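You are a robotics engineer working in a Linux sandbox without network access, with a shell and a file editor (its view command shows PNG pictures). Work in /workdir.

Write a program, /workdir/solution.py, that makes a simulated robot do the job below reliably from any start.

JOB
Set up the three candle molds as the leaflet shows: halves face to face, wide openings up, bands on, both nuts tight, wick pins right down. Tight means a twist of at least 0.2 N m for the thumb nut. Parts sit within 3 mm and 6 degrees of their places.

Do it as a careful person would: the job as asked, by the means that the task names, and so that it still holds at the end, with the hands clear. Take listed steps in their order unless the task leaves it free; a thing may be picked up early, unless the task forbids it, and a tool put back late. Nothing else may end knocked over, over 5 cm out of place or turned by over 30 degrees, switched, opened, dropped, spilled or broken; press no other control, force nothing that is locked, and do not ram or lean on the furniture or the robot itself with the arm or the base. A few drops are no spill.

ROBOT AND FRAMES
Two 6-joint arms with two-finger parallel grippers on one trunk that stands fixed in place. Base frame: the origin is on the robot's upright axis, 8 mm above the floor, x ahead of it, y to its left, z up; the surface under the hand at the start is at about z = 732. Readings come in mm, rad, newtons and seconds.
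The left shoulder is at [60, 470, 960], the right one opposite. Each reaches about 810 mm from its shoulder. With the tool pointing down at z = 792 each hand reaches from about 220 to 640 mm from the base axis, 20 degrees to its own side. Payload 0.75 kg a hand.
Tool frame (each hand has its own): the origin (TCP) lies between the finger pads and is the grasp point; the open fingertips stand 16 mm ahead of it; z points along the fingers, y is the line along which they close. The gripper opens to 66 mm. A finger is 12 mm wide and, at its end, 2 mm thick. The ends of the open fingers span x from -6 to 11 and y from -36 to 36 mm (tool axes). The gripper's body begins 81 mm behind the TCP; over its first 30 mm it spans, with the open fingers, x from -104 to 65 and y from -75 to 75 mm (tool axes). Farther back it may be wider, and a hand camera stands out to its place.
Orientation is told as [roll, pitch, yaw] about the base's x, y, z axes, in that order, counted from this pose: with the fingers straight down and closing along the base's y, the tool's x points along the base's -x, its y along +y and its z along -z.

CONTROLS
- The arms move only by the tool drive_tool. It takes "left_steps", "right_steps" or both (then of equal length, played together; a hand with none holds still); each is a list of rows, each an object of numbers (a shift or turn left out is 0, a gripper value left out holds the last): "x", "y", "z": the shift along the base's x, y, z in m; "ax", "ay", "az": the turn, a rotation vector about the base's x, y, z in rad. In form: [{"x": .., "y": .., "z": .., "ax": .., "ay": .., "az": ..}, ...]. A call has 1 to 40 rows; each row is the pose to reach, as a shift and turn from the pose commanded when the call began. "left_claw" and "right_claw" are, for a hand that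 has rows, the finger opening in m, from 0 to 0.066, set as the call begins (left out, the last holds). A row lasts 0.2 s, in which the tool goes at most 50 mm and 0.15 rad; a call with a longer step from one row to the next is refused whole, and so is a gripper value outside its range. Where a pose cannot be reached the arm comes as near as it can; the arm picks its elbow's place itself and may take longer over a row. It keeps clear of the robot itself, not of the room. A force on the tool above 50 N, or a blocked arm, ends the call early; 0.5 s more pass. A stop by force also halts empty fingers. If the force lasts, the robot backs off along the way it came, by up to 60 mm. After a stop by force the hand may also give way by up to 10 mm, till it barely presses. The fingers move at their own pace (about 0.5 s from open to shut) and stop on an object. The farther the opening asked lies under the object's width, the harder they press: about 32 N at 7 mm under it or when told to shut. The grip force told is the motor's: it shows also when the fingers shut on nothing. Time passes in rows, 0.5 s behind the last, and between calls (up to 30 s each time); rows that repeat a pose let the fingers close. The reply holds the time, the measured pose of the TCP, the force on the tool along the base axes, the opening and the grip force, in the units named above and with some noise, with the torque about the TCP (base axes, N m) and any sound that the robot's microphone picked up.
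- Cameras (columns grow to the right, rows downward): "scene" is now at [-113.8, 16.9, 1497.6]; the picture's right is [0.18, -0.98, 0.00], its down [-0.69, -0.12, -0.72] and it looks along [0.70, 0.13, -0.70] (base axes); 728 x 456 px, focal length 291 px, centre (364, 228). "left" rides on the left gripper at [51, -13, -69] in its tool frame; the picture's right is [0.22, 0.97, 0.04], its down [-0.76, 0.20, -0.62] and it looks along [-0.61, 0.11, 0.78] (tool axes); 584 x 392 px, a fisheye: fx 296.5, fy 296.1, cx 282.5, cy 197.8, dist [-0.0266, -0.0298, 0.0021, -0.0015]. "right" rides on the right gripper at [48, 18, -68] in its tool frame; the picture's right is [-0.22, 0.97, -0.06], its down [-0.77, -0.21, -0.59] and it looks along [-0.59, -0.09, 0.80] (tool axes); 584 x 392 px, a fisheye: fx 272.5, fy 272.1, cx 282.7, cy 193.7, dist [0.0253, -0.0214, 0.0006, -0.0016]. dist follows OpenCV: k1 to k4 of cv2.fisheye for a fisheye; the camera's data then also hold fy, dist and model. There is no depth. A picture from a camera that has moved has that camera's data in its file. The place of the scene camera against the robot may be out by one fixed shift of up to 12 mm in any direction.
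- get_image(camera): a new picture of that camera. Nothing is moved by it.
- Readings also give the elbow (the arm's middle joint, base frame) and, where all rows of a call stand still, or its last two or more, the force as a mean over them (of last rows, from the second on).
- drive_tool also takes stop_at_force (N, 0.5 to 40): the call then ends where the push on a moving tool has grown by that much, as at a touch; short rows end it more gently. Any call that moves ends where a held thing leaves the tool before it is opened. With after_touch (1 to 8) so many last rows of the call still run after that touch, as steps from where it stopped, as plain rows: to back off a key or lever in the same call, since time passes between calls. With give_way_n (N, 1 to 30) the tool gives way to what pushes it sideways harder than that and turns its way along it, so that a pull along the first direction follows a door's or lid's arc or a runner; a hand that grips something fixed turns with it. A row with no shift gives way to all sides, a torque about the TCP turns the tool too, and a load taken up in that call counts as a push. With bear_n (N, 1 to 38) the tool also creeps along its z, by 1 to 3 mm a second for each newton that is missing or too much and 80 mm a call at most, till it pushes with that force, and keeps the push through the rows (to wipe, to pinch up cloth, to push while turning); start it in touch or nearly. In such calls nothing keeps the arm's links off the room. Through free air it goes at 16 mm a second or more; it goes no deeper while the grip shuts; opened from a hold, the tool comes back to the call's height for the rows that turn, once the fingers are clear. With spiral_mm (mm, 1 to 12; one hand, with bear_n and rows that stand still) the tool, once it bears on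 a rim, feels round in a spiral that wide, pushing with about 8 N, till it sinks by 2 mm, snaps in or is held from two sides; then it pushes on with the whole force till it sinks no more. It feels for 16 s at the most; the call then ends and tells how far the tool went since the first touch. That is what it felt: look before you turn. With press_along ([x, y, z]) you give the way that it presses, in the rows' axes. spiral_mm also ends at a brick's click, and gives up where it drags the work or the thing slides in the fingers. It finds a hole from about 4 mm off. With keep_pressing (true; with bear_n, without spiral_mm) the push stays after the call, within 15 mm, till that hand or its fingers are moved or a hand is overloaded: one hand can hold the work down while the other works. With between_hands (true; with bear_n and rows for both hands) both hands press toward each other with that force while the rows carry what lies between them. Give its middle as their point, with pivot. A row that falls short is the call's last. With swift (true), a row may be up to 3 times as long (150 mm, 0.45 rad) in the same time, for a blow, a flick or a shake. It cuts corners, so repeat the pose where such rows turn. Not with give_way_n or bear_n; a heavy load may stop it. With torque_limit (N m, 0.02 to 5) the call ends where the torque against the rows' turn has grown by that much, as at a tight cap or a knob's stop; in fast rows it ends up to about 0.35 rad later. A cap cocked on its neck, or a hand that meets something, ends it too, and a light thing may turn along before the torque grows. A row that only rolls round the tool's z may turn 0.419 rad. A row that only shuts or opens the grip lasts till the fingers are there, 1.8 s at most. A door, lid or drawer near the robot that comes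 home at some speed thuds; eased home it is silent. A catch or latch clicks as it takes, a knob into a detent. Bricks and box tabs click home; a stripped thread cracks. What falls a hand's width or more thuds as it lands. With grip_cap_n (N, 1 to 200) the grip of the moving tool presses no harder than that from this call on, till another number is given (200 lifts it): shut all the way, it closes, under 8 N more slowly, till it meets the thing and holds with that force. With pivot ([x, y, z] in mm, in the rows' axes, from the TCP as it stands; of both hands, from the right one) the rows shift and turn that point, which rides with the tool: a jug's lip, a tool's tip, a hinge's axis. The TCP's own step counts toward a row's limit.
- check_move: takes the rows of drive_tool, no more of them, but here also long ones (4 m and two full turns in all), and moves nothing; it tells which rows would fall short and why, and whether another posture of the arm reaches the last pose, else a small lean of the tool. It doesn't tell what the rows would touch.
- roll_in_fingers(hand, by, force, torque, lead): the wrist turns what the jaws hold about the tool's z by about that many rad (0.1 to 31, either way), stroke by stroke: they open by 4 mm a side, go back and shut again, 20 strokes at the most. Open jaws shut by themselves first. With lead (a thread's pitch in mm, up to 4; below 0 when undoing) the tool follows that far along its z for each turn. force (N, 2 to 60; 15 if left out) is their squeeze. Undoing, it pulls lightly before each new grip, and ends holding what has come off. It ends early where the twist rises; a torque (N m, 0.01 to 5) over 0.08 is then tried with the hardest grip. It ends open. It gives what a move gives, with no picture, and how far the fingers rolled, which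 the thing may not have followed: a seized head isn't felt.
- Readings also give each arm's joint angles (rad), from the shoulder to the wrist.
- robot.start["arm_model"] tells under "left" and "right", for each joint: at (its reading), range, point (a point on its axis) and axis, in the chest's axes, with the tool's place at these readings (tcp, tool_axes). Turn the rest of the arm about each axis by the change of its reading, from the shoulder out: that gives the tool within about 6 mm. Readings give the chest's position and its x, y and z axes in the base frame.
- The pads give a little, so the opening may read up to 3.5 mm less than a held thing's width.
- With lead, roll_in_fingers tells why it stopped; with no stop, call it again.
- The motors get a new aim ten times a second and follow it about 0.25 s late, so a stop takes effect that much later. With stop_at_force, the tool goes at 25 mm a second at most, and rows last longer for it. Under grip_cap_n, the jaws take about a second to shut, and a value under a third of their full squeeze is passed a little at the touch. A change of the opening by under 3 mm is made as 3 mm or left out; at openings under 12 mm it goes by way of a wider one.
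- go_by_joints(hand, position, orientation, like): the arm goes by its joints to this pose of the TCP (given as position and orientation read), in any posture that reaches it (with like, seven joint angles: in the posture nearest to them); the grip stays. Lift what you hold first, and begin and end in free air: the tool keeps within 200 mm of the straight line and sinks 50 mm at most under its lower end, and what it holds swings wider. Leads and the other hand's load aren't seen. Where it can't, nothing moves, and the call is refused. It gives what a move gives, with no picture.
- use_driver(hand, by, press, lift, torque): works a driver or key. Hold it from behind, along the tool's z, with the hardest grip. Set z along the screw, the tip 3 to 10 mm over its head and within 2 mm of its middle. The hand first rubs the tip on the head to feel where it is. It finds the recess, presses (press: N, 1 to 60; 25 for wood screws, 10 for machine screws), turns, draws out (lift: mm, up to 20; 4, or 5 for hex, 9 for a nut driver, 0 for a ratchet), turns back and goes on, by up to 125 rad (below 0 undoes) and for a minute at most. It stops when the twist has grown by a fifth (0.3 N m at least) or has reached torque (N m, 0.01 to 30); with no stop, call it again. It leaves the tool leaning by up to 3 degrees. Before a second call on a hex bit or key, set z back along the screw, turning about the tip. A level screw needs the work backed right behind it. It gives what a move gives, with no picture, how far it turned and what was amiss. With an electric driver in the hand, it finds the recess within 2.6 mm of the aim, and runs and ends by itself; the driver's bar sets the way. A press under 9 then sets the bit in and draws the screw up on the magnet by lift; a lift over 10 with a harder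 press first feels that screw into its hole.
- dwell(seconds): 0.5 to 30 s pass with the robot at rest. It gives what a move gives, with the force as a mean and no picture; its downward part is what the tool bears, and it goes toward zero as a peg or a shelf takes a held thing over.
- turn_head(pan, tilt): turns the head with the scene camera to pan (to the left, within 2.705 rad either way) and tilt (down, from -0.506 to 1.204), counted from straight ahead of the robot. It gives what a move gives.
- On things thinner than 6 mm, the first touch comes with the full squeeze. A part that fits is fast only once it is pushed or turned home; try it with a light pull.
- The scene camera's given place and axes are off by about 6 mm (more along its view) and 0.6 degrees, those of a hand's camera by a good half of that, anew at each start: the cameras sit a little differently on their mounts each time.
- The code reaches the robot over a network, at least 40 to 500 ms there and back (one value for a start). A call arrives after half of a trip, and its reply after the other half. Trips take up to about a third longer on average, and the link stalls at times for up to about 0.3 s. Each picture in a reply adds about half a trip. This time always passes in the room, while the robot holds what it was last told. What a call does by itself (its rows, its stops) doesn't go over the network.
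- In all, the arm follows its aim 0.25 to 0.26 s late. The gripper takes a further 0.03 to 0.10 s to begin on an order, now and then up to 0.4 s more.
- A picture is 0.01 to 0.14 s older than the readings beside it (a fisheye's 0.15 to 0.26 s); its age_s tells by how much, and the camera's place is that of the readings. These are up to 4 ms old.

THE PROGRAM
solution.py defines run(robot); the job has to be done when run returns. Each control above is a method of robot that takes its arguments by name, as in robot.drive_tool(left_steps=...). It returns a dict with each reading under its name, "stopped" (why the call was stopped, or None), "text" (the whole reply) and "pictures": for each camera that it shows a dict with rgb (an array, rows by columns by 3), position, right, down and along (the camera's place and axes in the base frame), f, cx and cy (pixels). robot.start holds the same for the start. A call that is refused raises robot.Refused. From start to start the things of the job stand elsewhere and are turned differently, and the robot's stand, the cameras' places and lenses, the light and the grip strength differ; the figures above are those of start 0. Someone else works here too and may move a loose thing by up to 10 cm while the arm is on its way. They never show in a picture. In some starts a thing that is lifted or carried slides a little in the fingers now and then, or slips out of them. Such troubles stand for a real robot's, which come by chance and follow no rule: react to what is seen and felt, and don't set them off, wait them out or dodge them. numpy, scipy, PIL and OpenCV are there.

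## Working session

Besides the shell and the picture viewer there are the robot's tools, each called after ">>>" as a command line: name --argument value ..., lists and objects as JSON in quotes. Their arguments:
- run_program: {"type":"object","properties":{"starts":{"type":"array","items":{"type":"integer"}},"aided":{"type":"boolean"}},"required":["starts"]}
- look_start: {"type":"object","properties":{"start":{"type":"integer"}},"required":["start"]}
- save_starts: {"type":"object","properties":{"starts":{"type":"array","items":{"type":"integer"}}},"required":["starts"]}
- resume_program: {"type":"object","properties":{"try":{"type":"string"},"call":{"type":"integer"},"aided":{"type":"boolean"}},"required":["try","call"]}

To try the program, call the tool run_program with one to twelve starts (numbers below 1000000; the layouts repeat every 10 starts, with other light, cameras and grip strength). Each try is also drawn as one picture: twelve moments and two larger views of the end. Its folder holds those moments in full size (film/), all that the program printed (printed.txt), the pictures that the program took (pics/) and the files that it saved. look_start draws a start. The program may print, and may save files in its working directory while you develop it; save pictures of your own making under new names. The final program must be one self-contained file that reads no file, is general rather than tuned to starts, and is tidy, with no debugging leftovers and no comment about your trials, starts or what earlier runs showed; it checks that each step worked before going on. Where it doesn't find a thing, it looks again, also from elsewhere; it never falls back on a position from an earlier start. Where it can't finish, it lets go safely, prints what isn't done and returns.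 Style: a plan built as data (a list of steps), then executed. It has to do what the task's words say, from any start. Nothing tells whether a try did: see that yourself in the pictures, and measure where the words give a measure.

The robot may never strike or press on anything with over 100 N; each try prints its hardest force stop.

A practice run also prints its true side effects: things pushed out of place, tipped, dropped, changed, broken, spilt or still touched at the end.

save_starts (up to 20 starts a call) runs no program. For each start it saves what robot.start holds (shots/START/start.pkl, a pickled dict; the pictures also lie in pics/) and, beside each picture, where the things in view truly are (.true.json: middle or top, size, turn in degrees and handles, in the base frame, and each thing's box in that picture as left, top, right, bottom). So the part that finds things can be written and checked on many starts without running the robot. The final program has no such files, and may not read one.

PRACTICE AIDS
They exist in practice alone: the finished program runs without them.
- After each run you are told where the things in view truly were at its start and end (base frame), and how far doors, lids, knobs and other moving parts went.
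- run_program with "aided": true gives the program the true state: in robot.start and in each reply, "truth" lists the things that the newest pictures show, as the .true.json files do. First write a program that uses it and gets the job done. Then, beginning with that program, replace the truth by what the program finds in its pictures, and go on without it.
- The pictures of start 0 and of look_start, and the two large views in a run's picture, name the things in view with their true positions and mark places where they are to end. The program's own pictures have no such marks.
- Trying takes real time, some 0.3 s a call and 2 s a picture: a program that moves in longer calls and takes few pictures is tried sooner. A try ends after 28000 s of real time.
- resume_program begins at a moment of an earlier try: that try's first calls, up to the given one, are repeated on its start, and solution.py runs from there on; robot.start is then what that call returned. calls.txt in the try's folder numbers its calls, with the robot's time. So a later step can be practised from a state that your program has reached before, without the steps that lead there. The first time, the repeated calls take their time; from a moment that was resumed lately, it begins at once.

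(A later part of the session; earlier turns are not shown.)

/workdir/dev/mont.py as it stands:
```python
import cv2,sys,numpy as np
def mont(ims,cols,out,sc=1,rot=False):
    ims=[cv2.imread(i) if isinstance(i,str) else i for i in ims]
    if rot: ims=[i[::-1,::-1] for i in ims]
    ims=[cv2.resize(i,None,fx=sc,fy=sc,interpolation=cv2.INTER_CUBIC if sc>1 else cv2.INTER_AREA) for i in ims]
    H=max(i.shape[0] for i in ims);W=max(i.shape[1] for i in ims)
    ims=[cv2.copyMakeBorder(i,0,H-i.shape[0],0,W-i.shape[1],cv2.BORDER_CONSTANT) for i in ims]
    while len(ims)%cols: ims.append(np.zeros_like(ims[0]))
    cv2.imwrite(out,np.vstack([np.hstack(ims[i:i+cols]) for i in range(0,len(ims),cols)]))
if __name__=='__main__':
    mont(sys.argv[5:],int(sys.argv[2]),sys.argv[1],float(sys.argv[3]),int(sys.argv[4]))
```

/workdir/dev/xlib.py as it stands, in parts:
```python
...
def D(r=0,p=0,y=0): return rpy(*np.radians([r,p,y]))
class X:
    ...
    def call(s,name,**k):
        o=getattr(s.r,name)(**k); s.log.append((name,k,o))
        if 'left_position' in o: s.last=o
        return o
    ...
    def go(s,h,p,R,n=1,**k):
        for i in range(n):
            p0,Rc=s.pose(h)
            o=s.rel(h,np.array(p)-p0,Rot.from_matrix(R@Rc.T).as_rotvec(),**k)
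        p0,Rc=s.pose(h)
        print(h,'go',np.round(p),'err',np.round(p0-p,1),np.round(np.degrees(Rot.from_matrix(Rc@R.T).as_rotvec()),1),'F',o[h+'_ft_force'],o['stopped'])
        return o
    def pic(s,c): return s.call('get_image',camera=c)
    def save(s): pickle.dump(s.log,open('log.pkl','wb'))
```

View /workdir/v/b.png

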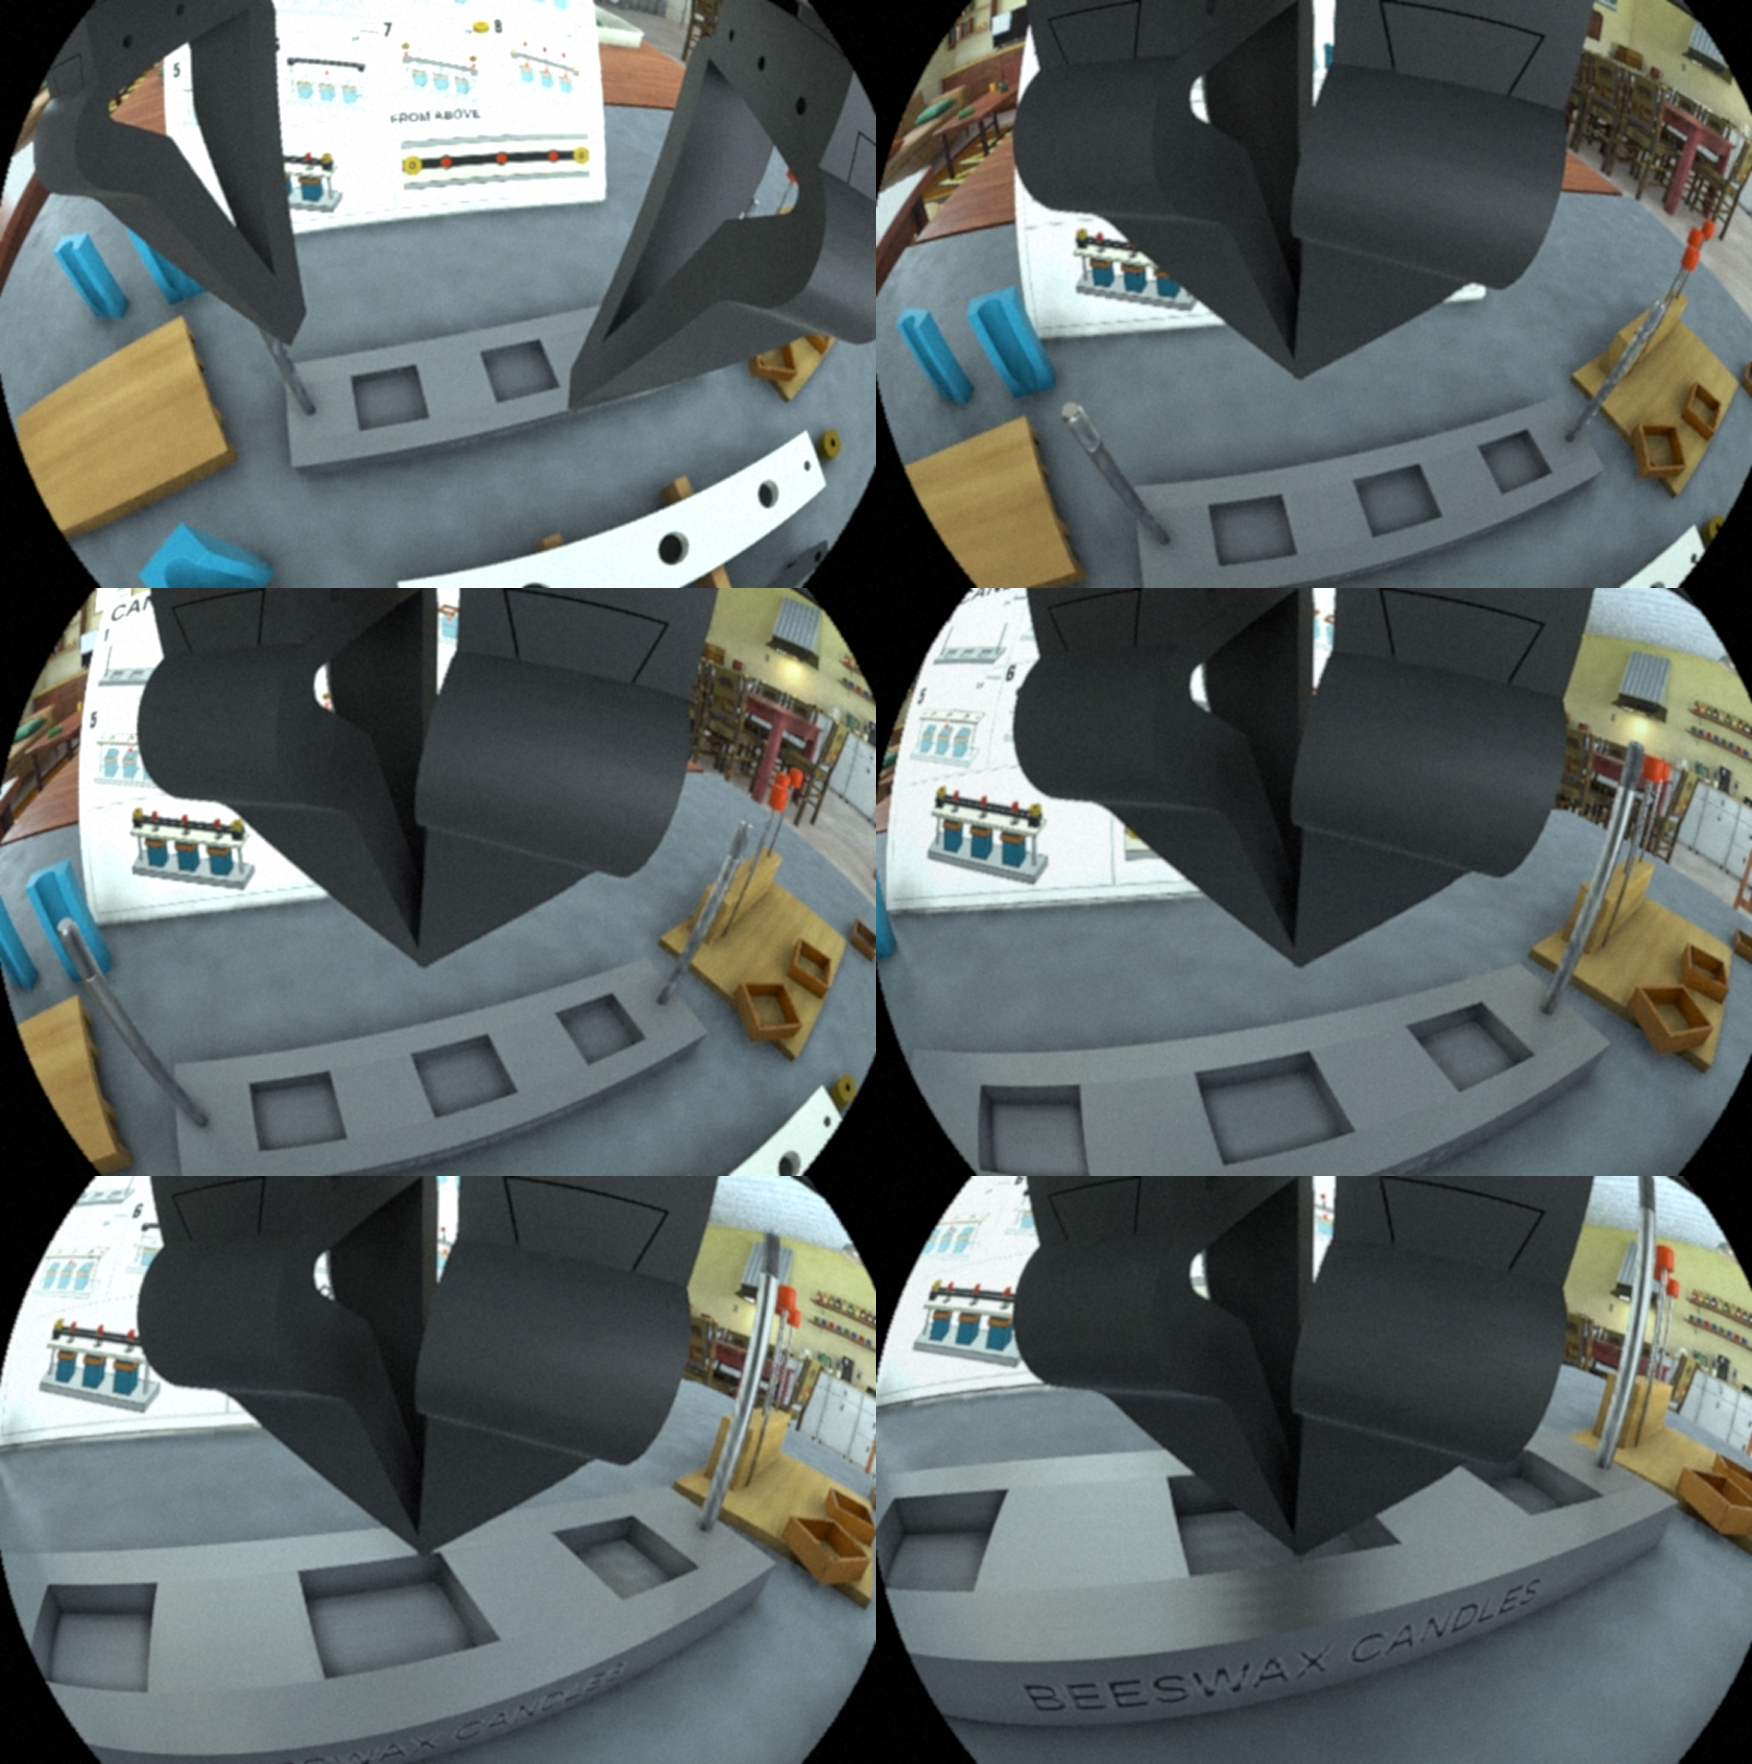

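```bash
cd /workdir; python3 - <<'E'
import pickle,sys,numpy as np
np.set_printoptions(precision=2,suppress=True,linewidth=200)
L=pickle.load(open('runs/004_start0/log.pkl','rb'))
n,k,o=L[3]; print(n,o['truth'][:2],{k:v for k,v in o['pictures']['left'].items() if k!='rgb'})
for s in (0,1,5):
  d=pickle.load(open(f'shots/{s}/start.pkl','rb'))
  for h in ('left','right'):
    m=d['arm_model'][h]; P=np.array(m['point']);A=np.array(m['axis'])
    print(np.linalg.norm(P[3]-P[1]),np.linalg.norm(P[5]-P[3]),np.linalg.norm(P[4]-P[3]),np.array(m['tool_axes'])@(m['tcp']-P[5]), 'up',np.degrees(np.arccos((P[3]-P[1])[2]/np.linalg.norm(P[3]-P[1]))-m['at'][1]),'fore',np.degrees(np.arccos(-A[4][2]*(1 if h=='left' else -1))-m['at'][1]-m['at'][3]), d[h+'_position'],d[h+'_orientation'])
E
cat dev/xlib.py > solution.py; cat >> solution.py <<'E'
def L(lean,yaw,roll=0): return D(0,-lean,yaw)@Rot.from_rotvec([0,0,np.radians(roll)]).as_matrix()
def run(robot):
    x=X(robot); t=time.time()
    import io,contextlib
    with contextlib.redirect_stdout(io.StringIO()):
        x.go('right',[200,-680,1020],L(0,-50))
        x.go('left',[130,740,1020],L(0,70))
        for p,tl in ((0.15,0.85),(0.75,0.8),(-0.45,0.8),(0.15,0.5)):
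            x.call('turn_head',pan=p,tilt=tl); x.pic('scene')
        for p,R in (([380,520,980],L(-10,10)),([400,300,980],L(-15,-25)),([330,100,980],L(-10,-50)),([250,200,960],L(-10,-120))):
            x.go('left',p,R,hold=2); x.pic('left')
        x.go('left',[300,500,1020],L(0,0))
        for p,R in (([380,-400,980],L(-10,10)),([400,-200,980],L(-15,25)),([330,-100,980],L(-10,50)),([250,-200,960],L(-10,120))):
            x.go('right',p,R,hold=2); x.pic('right')
    print(time.time()-t,time.strftime('%X'))
    x.save()
E
```

```text
get_image [{'name': 'mold base', 'centre': [582.0, 75.0, 803.0], 'size': [288.0, 69.0, 142.0], 'yaw': -92.0, 'tilt': 0, 'foot_top_z': [732.0, 874.0]}, {'name': 'mold half', 'centre': [728.0, 307.0, 775.0], 'size': [40.0, 21.0, 86.0], 'yaw': -81.0, 'tilt': 0, 'foot_top_z': [732.0, 819.0]}] {'position': array([469.2, 167.3, 986.2]), 'right': array([ 0.29,  0.95, -0.05]), 'down': array([ 0.76, -0.2 ,  0.62]), 'along': array([ 0.58, -0.22, -0.79]), 'f': 296.5, 'cx': 282.5, 'cy': 197.8, 'fy': 296.1, 'dist': array([-0.03, -0.03,  0.  , -0.  ]), 'model': 'fisheye', 'age_s': 0.194}
305.80820786891906 300.03529792342766 199.95064390994096 [  0.13  -0.   199.73] up 11.22657774736487 fore -0.0031113357762196842 [364.7, 203.4, 1004.4] [0.011, 0.01, -0.003]
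305.8078318159952 300.01596624179854 199.9905247755503 [  0.03  -0.01 199.83] up 11.227344437515134 fore -0.0023963690611160347 [335.9, -105.9, 1014.3] [-0.012, 0.009, 0.005]
305.8157615297158 299.97493228601616 199.98604951345982 [  0.03  -0.   199.72] up 11.228812558537713 fore -0.009785990797057918 [368.4, 196.0, 1021.3] [0.012, 0.012, -0.002]
305.9161486420748 299.9520961753727 199.9703478018679 [  0.07   0.   199.82] up 11.227396295661642 fore 0.0018158552814720775 [280.4, -65.6, 1065.1] [-0.012, 0.007, 0.005]
305.8711820358368 299.97068190074845 199.97904890262876 [  0.15  -0.   199.73] up 11.225639319790886 fore -0.003058242968060628 [382.8, 166.5, 981.3] [0.012, 0.011, -0.003]
305.86147191171364 300.06487631843885 200.0708374551374 [  0.13   0.09 199.72] up 11.210705085271286 fore -0.005171133882473863 [383.7, -160.8, 981.6] [-0.009, 0.012, 0.003]
```

>>> run_program --starts '[0,1,2,3,4,5,6,7,8,9]' --aided true

```text
start 0: the program ran to its end; ended at 47 s after 27 calls; force stops 0; side effects: none; picture: runs/005_start0/film.png
truly, at the start (base frame, mm): mold base middle [582.0, 75.0, 803.0], turned -92.0 degrees; mold half middle [728.0, 307.0, 775.0], turned -81.0 degrees; mold half middle [488.0, 536.0, 775.0], turned 11.0 degrees; mold half middle [490.0, 269.0, 775.0], turned -49.0 degrees; mold half middle [728.0, 394.0, 775.0], turned -105.0 degrees; mold half middle [416.0, 403.0, 775.0], turned -94.0 degrees; mold half middle [429.0, 338.0, 775.0], turned -24.0 degrees; mold band middle [528.0, -135.0, 747.0], turned 62.0 degrees; wick pin middle [608.0, -167.0, 806.0], turned -91.0 degrees; mold band middle [529.0, -225.0, 747.0], turned -69.0 degrees; wick pin middle [631.0, -218.0, 806.0], turned -80.0 degrees; mold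 band middle [500.0, -392.0, 739.0], turned 105.0 degrees; wick pin middle [640.0, -274.0, 806.0], turned -100.0 degrees; pouring plate middle [440.0, 36.0, 757.0], turned 85.0 degrees; pin bridge middle [372.0, 61.0, 752.0], turned 84.0 degrees; thumb nut middle [424.0, -155.0, 739.0], turned 19.0 degrees
truly, at the end (base frame, mm): mold base middle [582.0, 75.0, 803.0], turned -92.0 degrees; mold half middle [728.0, 307.0, 775.0], turned -81.0 degrees; mold half middle [488.0, 536.0, 775.0], turned 11.0 degrees; mold half middle [490.0, 269.0, 775.0], turned -49.0 degrees; mold half middle [728.0, 394.0, 775.0], turned -105.0 degrees; mold half middle [416.0, 403.0, 775.0], turned -94.0 degrees; mold half middle [429.0, 338.0, 775.0], turned -24.0 degrees; mold band middle [528.0, -135.0, 747.0], turned 62.0 degrees; wick pin middle [608.0, -167.0, 806.0], turned -91.0 degrees; mold band middle [529.0, -225.0, 747.0], turned -69.0 degrees; wick pin middle [631.0, -218.0, 806.0], turned -80.0 degrees; mold band middle [500.0, -392.0, 739.0], turned 105.0 degrees; wick pin middle [640.0, -274.0, 806.0], turned -100.0 degrees; pouring plate middle [440.0, 36.0, 757.0], turned 85.0 degrees; pin bridge middle [372.0, 61.0, 752.0], turned 84.0 degrees; thumb nut middle [424.0, -155.0, 739.0], turned 19.0 degrees
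31.649128198623657 21:57:07

start 1: the program ran to its end; ended at 42 s after 27 calls; force stops 0; side effects: none; picture: runs/005_start1/film.png
truly, at the start (base frame, mm): mold base middle [636.0, 99.0, 805.0], turned -91.0 degrees; mold half middle [696.0, 346.0, 775.0], turned 50.0 degrees; mold half middle [421.0, 347.0, 775.0], turned -164.0 degrees; mold half middle [440.0, 438.0, 775.0], turned 122.0 degrees; mold half middle [604.0, 499.0, 783.0], turned -88.0 degrees; mold half middle [471.0, 579.0, 775.0], turned 158.0 degrees; mold half middle [722.0, 479.0, 775.0], turned 131.0 degrees; mold band middle [504.0, -142.0, 745.0], turned -165.0 degrees; wick pin middle [604.0, -153.0, 807.0], turned -85.0 degrees; mold band middle [547.0, -227.0, 745.0], turned 73.0 degrees; wick pin middle [609.0, -213.0, 807.0], turned -85.0 degrees; mold band middle [571.0, -333.0, 744.0], turned -164.0 degrees; wick pin middle [615.0, -273.0, 807.0], turned -85.0 degrees; pouring plate middle [479.0, 130.0, 755.0], turned 70.0 degrees; pin bridge middle [420.0, 158.0, 750.0], turned 63.0 degrees; thumb nut middle [406.0, -108.0, 737.0], turned -180.0 degrees
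truly, at the end (base frame, mm): mold base middle [636.0, 99.0, 805.0], turned -91.0 degrees; mold half middle [696.0, 346.0, 775.0], turned 50.0 degrees; mold half middle [421.0, 347.0, 775.0], turned -164.0 degrees; mold half middle [440.0, 438.0, 775.0], turned 122.0 degrees; mold half middle [604.0, 499.0, 783.0], turned -88.0 degrees; mold half middle [471.0, 579.0, 775.0], turned 158.0 degrees; mold half middle [722.0, 479.0, 775.0], turned 131.0 degrees; mold band middle [504.0, -142.0, 745.0], turned -165.0 degrees; wick pin middle [604.0, -153.0, 807.0], turned -85.0 degrees; mold band middle [547.0, -227.0, 745.0], turned 73.0 degrees; wick pin middle [609.0, -213.0, 807.0], turned -85.0 degrees; mold band middle [571.0, -333.0, 744.0], turned -164.0 degrees; wick pin middle [615.0, -273.0, 807.0], turned -85.0 degrees; pouring plate middle [479.0, 130.0, 755.0], turned 70.0 degrees; pin bridge middle [420.0, 158.0, 750.0], turned 63.0 degrees; thumb nut middle [406.0, -108.0, 737.0], turned -180.0 degrees
29.331193447113037 21:57:10

start 2: the program ran to its end; ended at 46 s after 27 calls; force stops 0; side effects: none; picture: runs/005_start2/film.png
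truly, at the start (base frame, mm): mold base middle [549.0, -9.0, 814.0], turned -86.0 degrees; mold half middle [262.0, 206.0, 784.0], turned 0.0 degrees; mold half middle [416.0, 225.0, 784.0], turned 128.0 degrees; mold half middle [429.0, 415.0, 784.0], turned -92.0 degrees; mold half middle [719.0, 194.0, 784.0], turned 141.0 degrees; mold half middle [709.0, 273.0, 784.0], turned -76.0 degrees; mold half middle [281.0, 93.0, 784.0], turned -101.0 degrees; mold band middle [523.0, -273.0, 754.0], turned 32.0 degrees; wick pin middle [595.0, -290.0, 817.0], turned -88.0 degrees; mold band middle [526.0, -359.0, 754.0], turned 78.0 degrees; wick pin middle [597.0, -352.0, 817.0], turned -88.0 degrees; mold band middle [496.0, -447.0, 754.0], turned 122.0 degrees; wick pin middle [598.0, -413.0, 817.0], turned -88.0 degrees; pouring plate middle [456.0, 26.0, 764.0], turned 105.0 degrees; pin bridge middle [364.0, -127.0, 757.0], turned -100.0 degrees; thumb nut middle [477.0, -305.0, 754.0], turned 95.0 degrees
truly, at the end (base frame, mm): mold base middle [549.0, -9.0, 814.0], turned -86.0 degrees; mold half middle [262.0, 206.0, 784.0], turned 0.0 degrees; mold half middle [416.0, 225.0, 784.0], turned 128.0 degrees; mold half middle [429.0, 415.0, 784.0], turned -92.0 degrees; mold half middle [719.0, 194.0, 784.0], turned 141.0 degrees; mold half middle [709.0, 273.0, 784.0], turned -76.0 degrees; mold half middle [281.0, 93.0, 784.0], turned -101.0 degrees; mold band middle [523.0, -273.0, 754.0], turned 32.0 degrees; wick pin middle [595.0, -290.0, 817.0], turned -88.0 degrees; mold band middle [526.0, -359.0, 754.0], turned 78.0 degrees; wick pin middle [597.0, -352.0, 817.0], turned -88.0 degrees; mold band middle [496.0, -447.0, 754.0], turned 122.0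 degrees; wick pin middle [598.0, -413.0, 817.0], turned -88.0 degrees; pouring plate middle [456.0, 26.0, 764.0], turned 105.0 degrees; pin bridge middle [364.0, -127.0, 757.0], turned -100.0 degrees; thumb nut middle [477.0, -305.0, 754.0], turned 95.0 degrees
33.14716958999634 21:56:46

start 3: the program ran to its end; ended at 40 s after 27 calls; force stops 0; side effects: none; picture: runs/005_start3/film.png
truly, at the start (base frame, mm): mold base middle [568.0, 20.0, 815.0], turned -86.0 degrees; mold half middle [741.0, 288.0, 786.0], turned 16.0 degrees; mold half middle [677.0, 63.0, 786.0], turned 120.0 degrees; mold half middle [460.0, 380.0, 786.0], turned 176.0 degrees; mold half middle [712.0, 343.0, 786.0], turned -170.0 degrees; mold half middle [575.0, 493.0, 786.0], turned 16.0 degrees; mold half middle [430.0, 272.0, 786.0], turned -22.0 degrees; mold band middle [517.0, -232.0, 755.0], turned 42.0 degrees; wick pin middle [590.0, -243.0, 818.0], turned -83.0 degrees; mold band middle [515.0, -309.0, 755.0], turned -159.0 degrees; wick pin middle [598.0, -304.0, 818.0], turned -83.0 degrees; mold band middle [487.0, -425.0, 753.0], turned -168.0 degrees; wick pin middle [606.0, -364.0, 818.0], turned -83.0 degrees; pouring plate middle [490.0, -15.0, 765.0], turned -82.0 degrees; pin bridge middle [327.0, 113.0, 753.0], turned 80.0 degrees; thumb nut middle [481.0, -257.0, 755.0], turned 123.0 degrees
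truly, at the end (base frame, mm): mold base middle [568.0, 20.0, 815.0], turned -86.0 degrees; mold half middle [741.0, 288.0, 786.0], turned 16.0 degrees; mold half middle [677.0, 63.0, 786.0], turned 120.0 degrees; mold half middle [460.0, 380.0, 786.0], turned 176.0 degrees; mold half middle [712.0, 343.0, 786.0], turned -170.0 degrees; mold half middle [575.0, 493.0, 786.0], turned 16.0 degrees; mold half middle [430.0, 272.0, 786.0], turned -22.0 degrees; mold band middle [517.0, -232.0, 755.0], turned 42.0 degrees; wick pin middle [590.0, -243.0, 818.0], turned -83.0 degrees; mold band middle [515.0, -309.0, 755.0], turned -159.0 degrees; wick pin middle [598.0, -304.0, 818.0], turned -83.0 degrees; mold band middle [487.0, -425.0, 753.0], turned -168.0 degrees; wick pin middle [606.0, -364.0, 818.0], turned -83.0 degrees; pouring plate middle [490.0, -15.0, 765.0], turned -82.0 degrees; pin bridge middle [327.0, 113.0, 753.0], turned 80.0 degrees; thumb nut middle [481.0, -257.0, 755.0], turned 123.0 degrees
28.25952386856079 21:57:09

start 4: the program ran to its end; ended at 47 s after 27 calls; force stops 0; side effects: none; picture: runs/005_start4/film.png
truly, at the start (base frame, mm): mold base middle [533.0, 200.0, 810.0], turned -84.0 degrees; mold half middle [330.0, 487.0, 781.0], turned -77.0 degrees; mold half middle [635.0, 493.0, 781.0], turned -51.0 degrees; mold half middle [432.0, 429.0, 789.0], turned -100.0 degrees; mold half middle [308.0, 334.0, 781.0], turned -77.0 degrees; mold half middle [663.0, 616.0, 781.0], turned -116.0 degrees; mold half middle [591.0, 268.0, 781.0], turned 100.0 degrees; mold band middle [556.0, -18.0, 751.0], turned -133.0 degrees; wick pin middle [607.0, -23.0, 813.0], turned -86.0 degrees; mold band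 middle [532.0, -82.0, 751.0], turned 164.0 degrees; wick pin middle [611.0, -83.0, 813.0], turned -86.0 degrees; mold band middle [612.0, -276.0, 743.0], turned 31.0 degrees; wick pin middle [615.0, -142.0, 813.0], turned -86.0 degrees; pouring plate middle [417.0, 182.0, 761.0], turned -105.0 degrees; pin bridge middle [296.0, 60.0, 749.0], turned -71.0 degrees; thumb nut middle [409.0, -32.0, 743.0], turned -7.0 degrees
truly, at the end (base frame, mm): mold base middle [533.0, 200.0, 810.0], turned -84.0 degrees; mold half middle [330.0, 487.0, 781.0], turned -77.0 degrees; mold half middle [635.0, 493.0, 781.0], turned -51.0 degrees; mold half middle [432.0, 429.0, 789.0], turned -100.0 degrees; mold half middle [308.0, 334.0, 781.0], turned -77.0 degrees; mold half middle [663.0, 616.0, 781.0], turned -116.0 degrees; mold half middle [591.0, 268.0, 781.0], turned 100.0 degrees; mold band middle [556.0, -18.0, 751.0], turned -133.0 degrees; wick pin middle [607.0, -23.0, 813.0], turned -86.0 degrees; mold band middle [532.0, -82.0, 751.0], turned 164.0 degrees; wick pin middle [611.0, -83.0, 813.0], turned -86.0 degrees; mold band middle [612.0, -276.0, 743.0], turned 31.0 degrees; wick pin middle [615.0, -142.0, 813.0], turned -86.0 degrees; pouring plate middle [417.0, 182.0, 761.0], turned -105.0 degrees; pin bridge middle [296.0, 60.0, 749.0], turned -71.0 degrees; thumb nut middle [409.0, -32.0, 743.0], turned -7.0 degrees
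33.42053580284119 21:56:51

start 5: the program ran to its end; ended at 44 s after 27 calls; force stops 0; side effects: none; picture: runs/005_start5/film.png
truly, at the start (base frame, mm): mold base middle [546.0, 66.0, 805.0], turned -93.0 degrees; mold half middle [325.0, 392.0, 778.0], turned -158.0 degrees; mold half middle [449.0, 591.0, 778.0], turned -2.0 degrees; mold half middle [359.0, 243.0, 778.0], turned -175.0 degrees; mold half middle [566.0, 446.0, 785.0], turned -61.0 degrees; mold half middle [639.0, 79.0, 778.0], turned -146.0 degrees; mold half middle [433.0, 278.0, 778.0], turned 176.0 degrees; mold band middle [538.0, -162.0, 749.0], turned 104.0 degrees; wick pin middle [590.0, -187.0, 807.0], turned -94.0 degrees; mold band middle [534.0, -257.0, 749.0], turned 76.0 degrees; wick pin middle [585.0, -243.0, 807.0], turned -94.0 degrees; mold band middle [577.0, -358.0, 747.0], turned 112.0 degrees; wick pin middle [581.0, -299.0, 807.0], turned -94.0 degrees; pouring plate middle [462.0, 55.0, 761.0], turned -91.0 degrees; pin bridge middle [317.0, 20.0, 748.0], turned -85.0 degrees; thumb nut middle [427.0, -181.0, 742.0], turned -109.0 degrees
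truly, at the end (base frame, mm): mold base middle [546.0, 66.0, 805.0], turned -93.0 degrees; mold half middle [325.0, 392.0, 778.0], turned -158.0 degrees; mold half middle [449.0, 591.0, 778.0], turned -2.0 degrees; mold half middle [359.0, 243.0, 778.0], turned -175.0 degrees; mold half middle [566.0, 446.0, 785.0], turned -61.0 degrees; mold half middle [639.0, 79.0, 778.0], turned -146.0 degrees; mold half middle [433.0, 278.0, 778.0], turned 176.0 degrees; mold band middle [538.0, -162.0, 749.0], turned 104.0 degrees; wick pin middle [590.0, -187.0, 807.0], turned -94.0 degrees; mold band middle [534.0, -257.0, 749.0], turned 76.0 degrees; wick pin middle [585.0, -243.0, 807.0], turned -94.0 degrees; mold band middle [577.0, -358.0, 747.0], turned 112.0 degrees; wick pin middle [581.0, -299.0, 807.0], turned -94.0 degrees; pouring plate middle [462.0, 55.0, 761.0], turned -91.0 degrees; pin bridge middle [317.0, 20.0, 748.0], turned -85.0 degrees; thumb nut middle [427.0, -181.0, 742.0], turned -109.0 degrees
31.958696603775024 21:56:45

start 6: the program ran to its end; ended at 48 s after 27 calls; force stops 0; side effects: none; picture: runs/005_start6/film.png
truly, at the start (base frame, mm): mold base middle [579.0, 121.0, 824.0], turned -104.0 degrees; mold half middle [455.0, 451.0, 795.0], turned -137.0 degrees; mold half middle [421.0, 292.0, 795.0], turned -24.0 degrees; mold half middle [519.0, -278.0, 803.0], turned -95.0 degrees; mold half middle [418.0, 542.0, 795.0], turned 173.0 degrees; mold half middle [683.0, 165.0, 795.0], turned 31.0 degrees; mold half middle [762.0, 317.0, 795.0], turned -13.0 degrees; mold band middle [564.0, 494.0, 765.0], turned -76.0 degrees; mold band middle [583.0, 392.0, 765.0], turned -100.0 degrees; wick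 pin middle [635.0, 426.0, 827.0], turned -83.0 degrees; mold band middle [521.0, -383.0, 757.0], turned -110.0 degrees; wick pin middle [642.0, 366.0, 827.0], turned -83.0 degrees; pouring plate middle [451.0, 104.0, 775.0], turned 106.0 degrees; pin bridge middle [349.0, 27.0, 767.0], turned -98.0 degrees; thumb nut middle [453.0, -172.0, 757.0], turned -177.0 degrees; thumb nut middle [517.0, 337.0, 765.0], turned -20.0 degrees
truly, at the end (base frame, mm): mold base middle [579.0, 121.0, 824.0], turned -104.0 degrees; mold half middle [455.0, 451.0, 795.0], turned -137.0 degrees; mold half middle [421.0, 292.0, 795.0], turned -24.0 degrees; mold half middle [519.0, -278.0, 803.0], turned -95.0 degrees; mold half middle [418.0, 542.0, 795.0], turned 173.0 degrees; mold half middle [683.0, 165.0, 795.0], turned 31.0 degrees; mold half middle [762.0, 317.0, 795.0], turned -13.0 degrees; mold band middle [564.0, 494.0, 765.0], turned -76.0 degrees; wick pin middle [628.0, 486.0, 827.0], turned -83.0 degrees; mold band middle [583.0, 392.0, 765.0], turned -100.0 degrees; wick pin middle [635.0, 426.0, 827.0], turned -83.0 degrees; mold band middle [521.0, -383.0, 757.0], turned -110.0 degrees; wick pin middle [642.0, 366.0, 827.0], turned -83.0 degrees; pouring plate middle [451.0, 104.0, 775.0], turned 106.0 degrees; pin bridge middle [349.0, 27.0, 767.0], turned -98.0 degrees; thumb nut middle [453.0, -172.0, 757.0], turned -177.0 degrees
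32.144134283065796 21:57:17

start 7: the program ran to its end; ended at 44 s after 27 calls; force stops 0; side effects: none; picture: runs/005_start7/film.png
truly, at the start (base frame, mm): mold base middle [592.0, 153.0, 827.0], turned -101.0 degrees; mold half middle [703.0, 459.0, 796.0], turned 76.0 degrees; mold half middle [341.0, 423.0, 796.0], turned -3.0 degrees; mold half middle [295.0, 128.0, 796.0], turned -135.0 degrees; mold half middle [634.0, 543.0, 804.0], turned -94.0 degrees; mold half middle [780.0, 437.0, 796.0], turned 80.0 degrees; mold half middle [432.0, 398.0, 796.0], turned 142.0 degrees; mold band middle [532.0, -97.0, 763.0], turned 43.0 degrees; wick pin middle [612.0, -89.0, 830.0], turned -75.0 degrees; mold band middle [558.0, -170.0, 763.0], turned 94.0 degrees; wick pin middle [628.0, -151.0, 830.0], turned -75.0 degrees; mold band middle [525.0, -319.0, 760.0], turned 20.0 degrees; wick pin middle [645.0, -213.0, 830.0], turned -75.0 degrees; pouring plate middle [472.0, 160.0, 773.0], turned 92.0 degrees; pin bridge middle [400.0, 128.0, 768.0], turned 100.0 degrees; thumb nut middle [484.0, -149.0, 763.0], turned 142.0 degrees
truly, at the end (base frame, mm): mold base middle [592.0, 153.0, 827.0], turned -101.0 degrees; mold half middle [703.0, 459.0, 796.0], turned 76.0 degrees; mold half middle [341.0, 423.0, 796.0], turned -3.0 degrees; mold half middle [295.0, 128.0, 796.0], turned -135.0 degrees; mold half middle [634.0, 543.0, 804.0], turned -94.0 degrees; mold half middle [780.0, 437.0, 796.0], turned 80.0 degrees; mold half middle [432.0, 398.0, 796.0], turned 142.0 degrees; mold band middle [532.0, -97.0, 763.0], turned 43.0 degrees; wick pin middle [612.0, -89.0, 830.0], turned -75.0 degrees; mold band middle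 [558.0, -170.0, 763.0], turned 94.0 degrees; wick pin middle [628.0, -151.0, 830.0], turned -75.0 degrees; mold band middle [525.0, -319.0, 760.0], turned 20.0 degrees; wick pin middle [645.0, -213.0, 830.0], turned -75.0 degrees; pouring plate middle [472.0, 160.0, 773.0], turned 92.0 degrees; pin bridge middle [400.0, 128.0, 768.0], turned 100.0 degrees; thumb nut middle [484.0, -149.0, 763.0], turned 142.0 degrees
30.34986639022827 21:56:44

start 8: the program ran to its end; ended at 40 s after 27 calls; force stops 0; side effects: none; picture: runs/005_start8/film.png
truly, at the start (base frame, mm): mold base middle [635.0, 86.0, 822.0], turned 90.0 degrees; mold half middle [613.0, 574.0, 792.0], turned 164.0 degrees; mold half middle [768.0, 416.0, 792.0], turned -89.0 degrees; mold half middle [414.0, 198.0, 792.0], turned -94.0 degrees; mold half middle [681.0, 377.0, 792.0], turned -103.0 degrees; mold half middle [411.0, 309.0, 792.0], turned -110.0 degrees; mold half middle [401.0, 373.0, 792.0], turned 167.0 degrees; mold band middle [575.0, -164.0, 761.0], turned 147.0 degrees; wick pin middle [672.0, -176.0, 825.0], turned -91.0 degrees; mold band middle [610.0, -258.0, 761.0], turned 95.0 degrees; wick pin middle [672.0, -238.0, 825.0], turned -91.0 degrees; mold band middle [561.0, -346.0, 761.0], turned 94.0 degrees; wick pin middle [671.0, -300.0, 825.0], turned -91.0 degrees; pouring plate middle [485.0, 82.0, 771.0], turned -83.0 degrees; pin bridge middle [364.0, -50.0, 759.0], turned -86.0 degrees; thumb nut middle [550.0, -216.0, 761.0], turned -112.0 degrees
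truly, at the end (base frame, mm): mold base middle [635.0, 86.0, 822.0], turned 90.0 degrees; mold half middle [613.0, 574.0, 792.0], turned 164.0 degrees; mold half middle [768.0, 416.0, 792.0], turned -89.0 degrees; mold half middle [414.0, 198.0, 792.0], turned -94.0 degrees; mold half middle [681.0, 377.0, 792.0], turned -103.0 degrees; mold half middle [411.0, 309.0, 792.0], turned -110.0 degrees; mold half middle [401.0, 373.0, 792.0], turned 167.0 degrees; mold band middle [575.0, -164.0, 761.0], turned 147.0 degrees; wick pin middle [672.0, -176.0, 825.0], turned -91.0 degrees; mold band middle [610.0, -258.0, 761.0], turned 95.0 degrees; wick pin middle [672.0, -238.0, 825.0], turned -91.0 degrees; mold band middle [561.0, -346.0, 761.0], turned 94.0 degrees; wick pin middle [671.0, -300.0, 825.0], turned -91.0 degrees; pouring plate middle [485.0, 82.0, 771.0], turned -83.0 degrees; pin bridge middle [364.0, -50.0, 759.0], turned -86.0 degrees; thumb nut middle [550.0, -216.0, 761.0], turned -112.0 degrees
28.114113330841064 21:57:34

start 9: the program ran to its end; ended at 46 s after 27 calls; force stops 0; side effects: none; picture: runs/005_start9/film.png
truly, at the start (base frame, mm): mold base middle [578.0, 53.0, 816.0], turned -91.0 degrees; mold half middle [791.0, 422.0, 788.0], turned -16.0 degrees; mold half middle [365.0, 325.0, 788.0], turned 56.0 degrees; mold half middle [438.0, 277.0, 788.0], turned -133.0 degrees; mold half middle [776.0, 251.0, 788.0], turned -57.0 degrees; mold half middle [669.0, 67.0, 788.0], turned 64.0 degrees; mold half middle [325.0, 171.0, 788.0], turned -139.0 degrees; mold band middle [476.0, -219.0, 758.0], turned -62.0 degrees; wick pin middle [585.0, -227.0, 819.0], turned -81.0 degrees; mold band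 middle [534.0, -296.0, 758.0], turned -167.0 degrees; wick pin middle [594.0, -286.0, 819.0], turned -81.0 degrees; mold band middle [533.0, -414.0, 756.0], turned 126.0 degrees; wick pin middle [603.0, -345.0, 819.0], turned -81.0 degrees; pouring plate middle [482.0, 22.0, 768.0], turned -86.0 degrees; pin bridge middle [392.0, 42.0, 763.0], turned 98.0 degrees; thumb nut middle [311.0, -101.0, 750.0], turned 0.0 degrees
truly, at the end (base frame, mm): mold base middle [578.0, 53.0, 816.0], turned -91.0 degrees; mold half middle [791.0, 422.0, 788.0], turned -16.0 degrees; mold half middle [365.0, 325.0, 788.0], turned 56.0 degrees; mold half middle [438.0, 277.0, 788.0], turned -133.0 degrees; mold half middle [776.0, 251.0, 788.0], turned -57.0 degrees; mold half middle [669.0, 67.0, 788.0], turned 64.0 degrees; mold half middle [325.0, 171.0, 788.0], turned -139.0 degrees; mold band middle [476.0, -219.0, 758.0], turned -62.0 degrees; wick pin middle [585.0, -227.0, 819.0], turned -81.0 degrees; mold band middle [534.0, -296.0, 758.0], turned -167.0 degrees; wick pin middle [594.0, -286.0, 819.0], turned -81.0 degrees; mold band middle [533.0, -414.0, 756.0], turned 126.0 degrees; wick pin middle [603.0, -345.0, 819.0], turned -81.0 degrees; pouring plate middle [482.0, 22.0, 768.0], turned -86.0 degrees; pin bridge middle [392.0, 42.0, 763.0], turned 98.0 degrees; thumb nut middle [311.0, -101.0, 750.0], turned 0.0 degrees
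30.150907516479492 21:57:31
```

```bash
cd /workdir; ls runs
```

```text
002_start1
003_start0
004_start0
005_start0
005_start1
005_start2
005_start3
005_start4
005_start5
005_start6
005_start7
005_start8
005_start9
```

```bash
cd /workdir; cat > dev/ortho.py <<'E'
import pickle,sys,numpy as np,cv2
sys.path.insert(0,'dev')
from mont import mont
ims=[]
for s in range(10):
    L=pickle.load(open(f'runs/005_start{s}/log.pkl','rb'))
    T=L[0][2]['truth']; z=T[0]['foot_top_z'][0]
    P=[o['pictures']['scene'] for n,k,o in L if n=='get_image' and k['camera']=='scene']
    c=P[0]
    xs=np.arange(1000,50,-2.5); ys=np.arange(800,-650,-2.5)
    X,Y=np.meshgrid(xs,ys,indexing='ij'); W=np.dstack([X,Y,0*X+z])-c['position']
    u=c['cx']+c['f']*(W@c['right'])/(W@c['along']); v=c['cy']+c['f']*(W@c['down'])/(W@c['along'])
    im=cv2.remap(np.ascontiguousarray(c['rgb'][...,::-1]),u.astype('f'),v.astype('f'),cv2.INTER_CUBIC)
    px=lambda x,y:(int((800-y)/2.5),int((1000-x)/2.5))
    for y in(470,-470): cv2.circle(im,px(60,y),int(560/2.5),(0,255,0),1)
    for x in range(200,1000,100):
        for y in range(-600,800,100): cv2.circle(im,px(x,y),1,(0,255,255) if y else (0,0,255),-1)
    for t in T:
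        if 'half' in t['name']: cv2.circle(im,px(*t['centre'][:2]),3,(255,0,255),1)
    cv2.putText(im,str(s),(5,20),0,.7,(0,0,255),2)
    ims.append(im)
ims.append(np.ascontiguousarray([o['pictures']['left']['rgb'] for n,k,o in L if n=='get_image' and k['camera']=='left'][-1][::-1,::-1,::-1]))
ims.append(np.ascontiguousarray([o['pictures']['right']['rgb'] for n,k,o in L if n=='get_image' and k['camera']=='right'][-1][::-1,::-1,::-1]))
mont(ims,3,'v/a.png')
E
python3 dev/ortho.py
```

```text
(no output)
```

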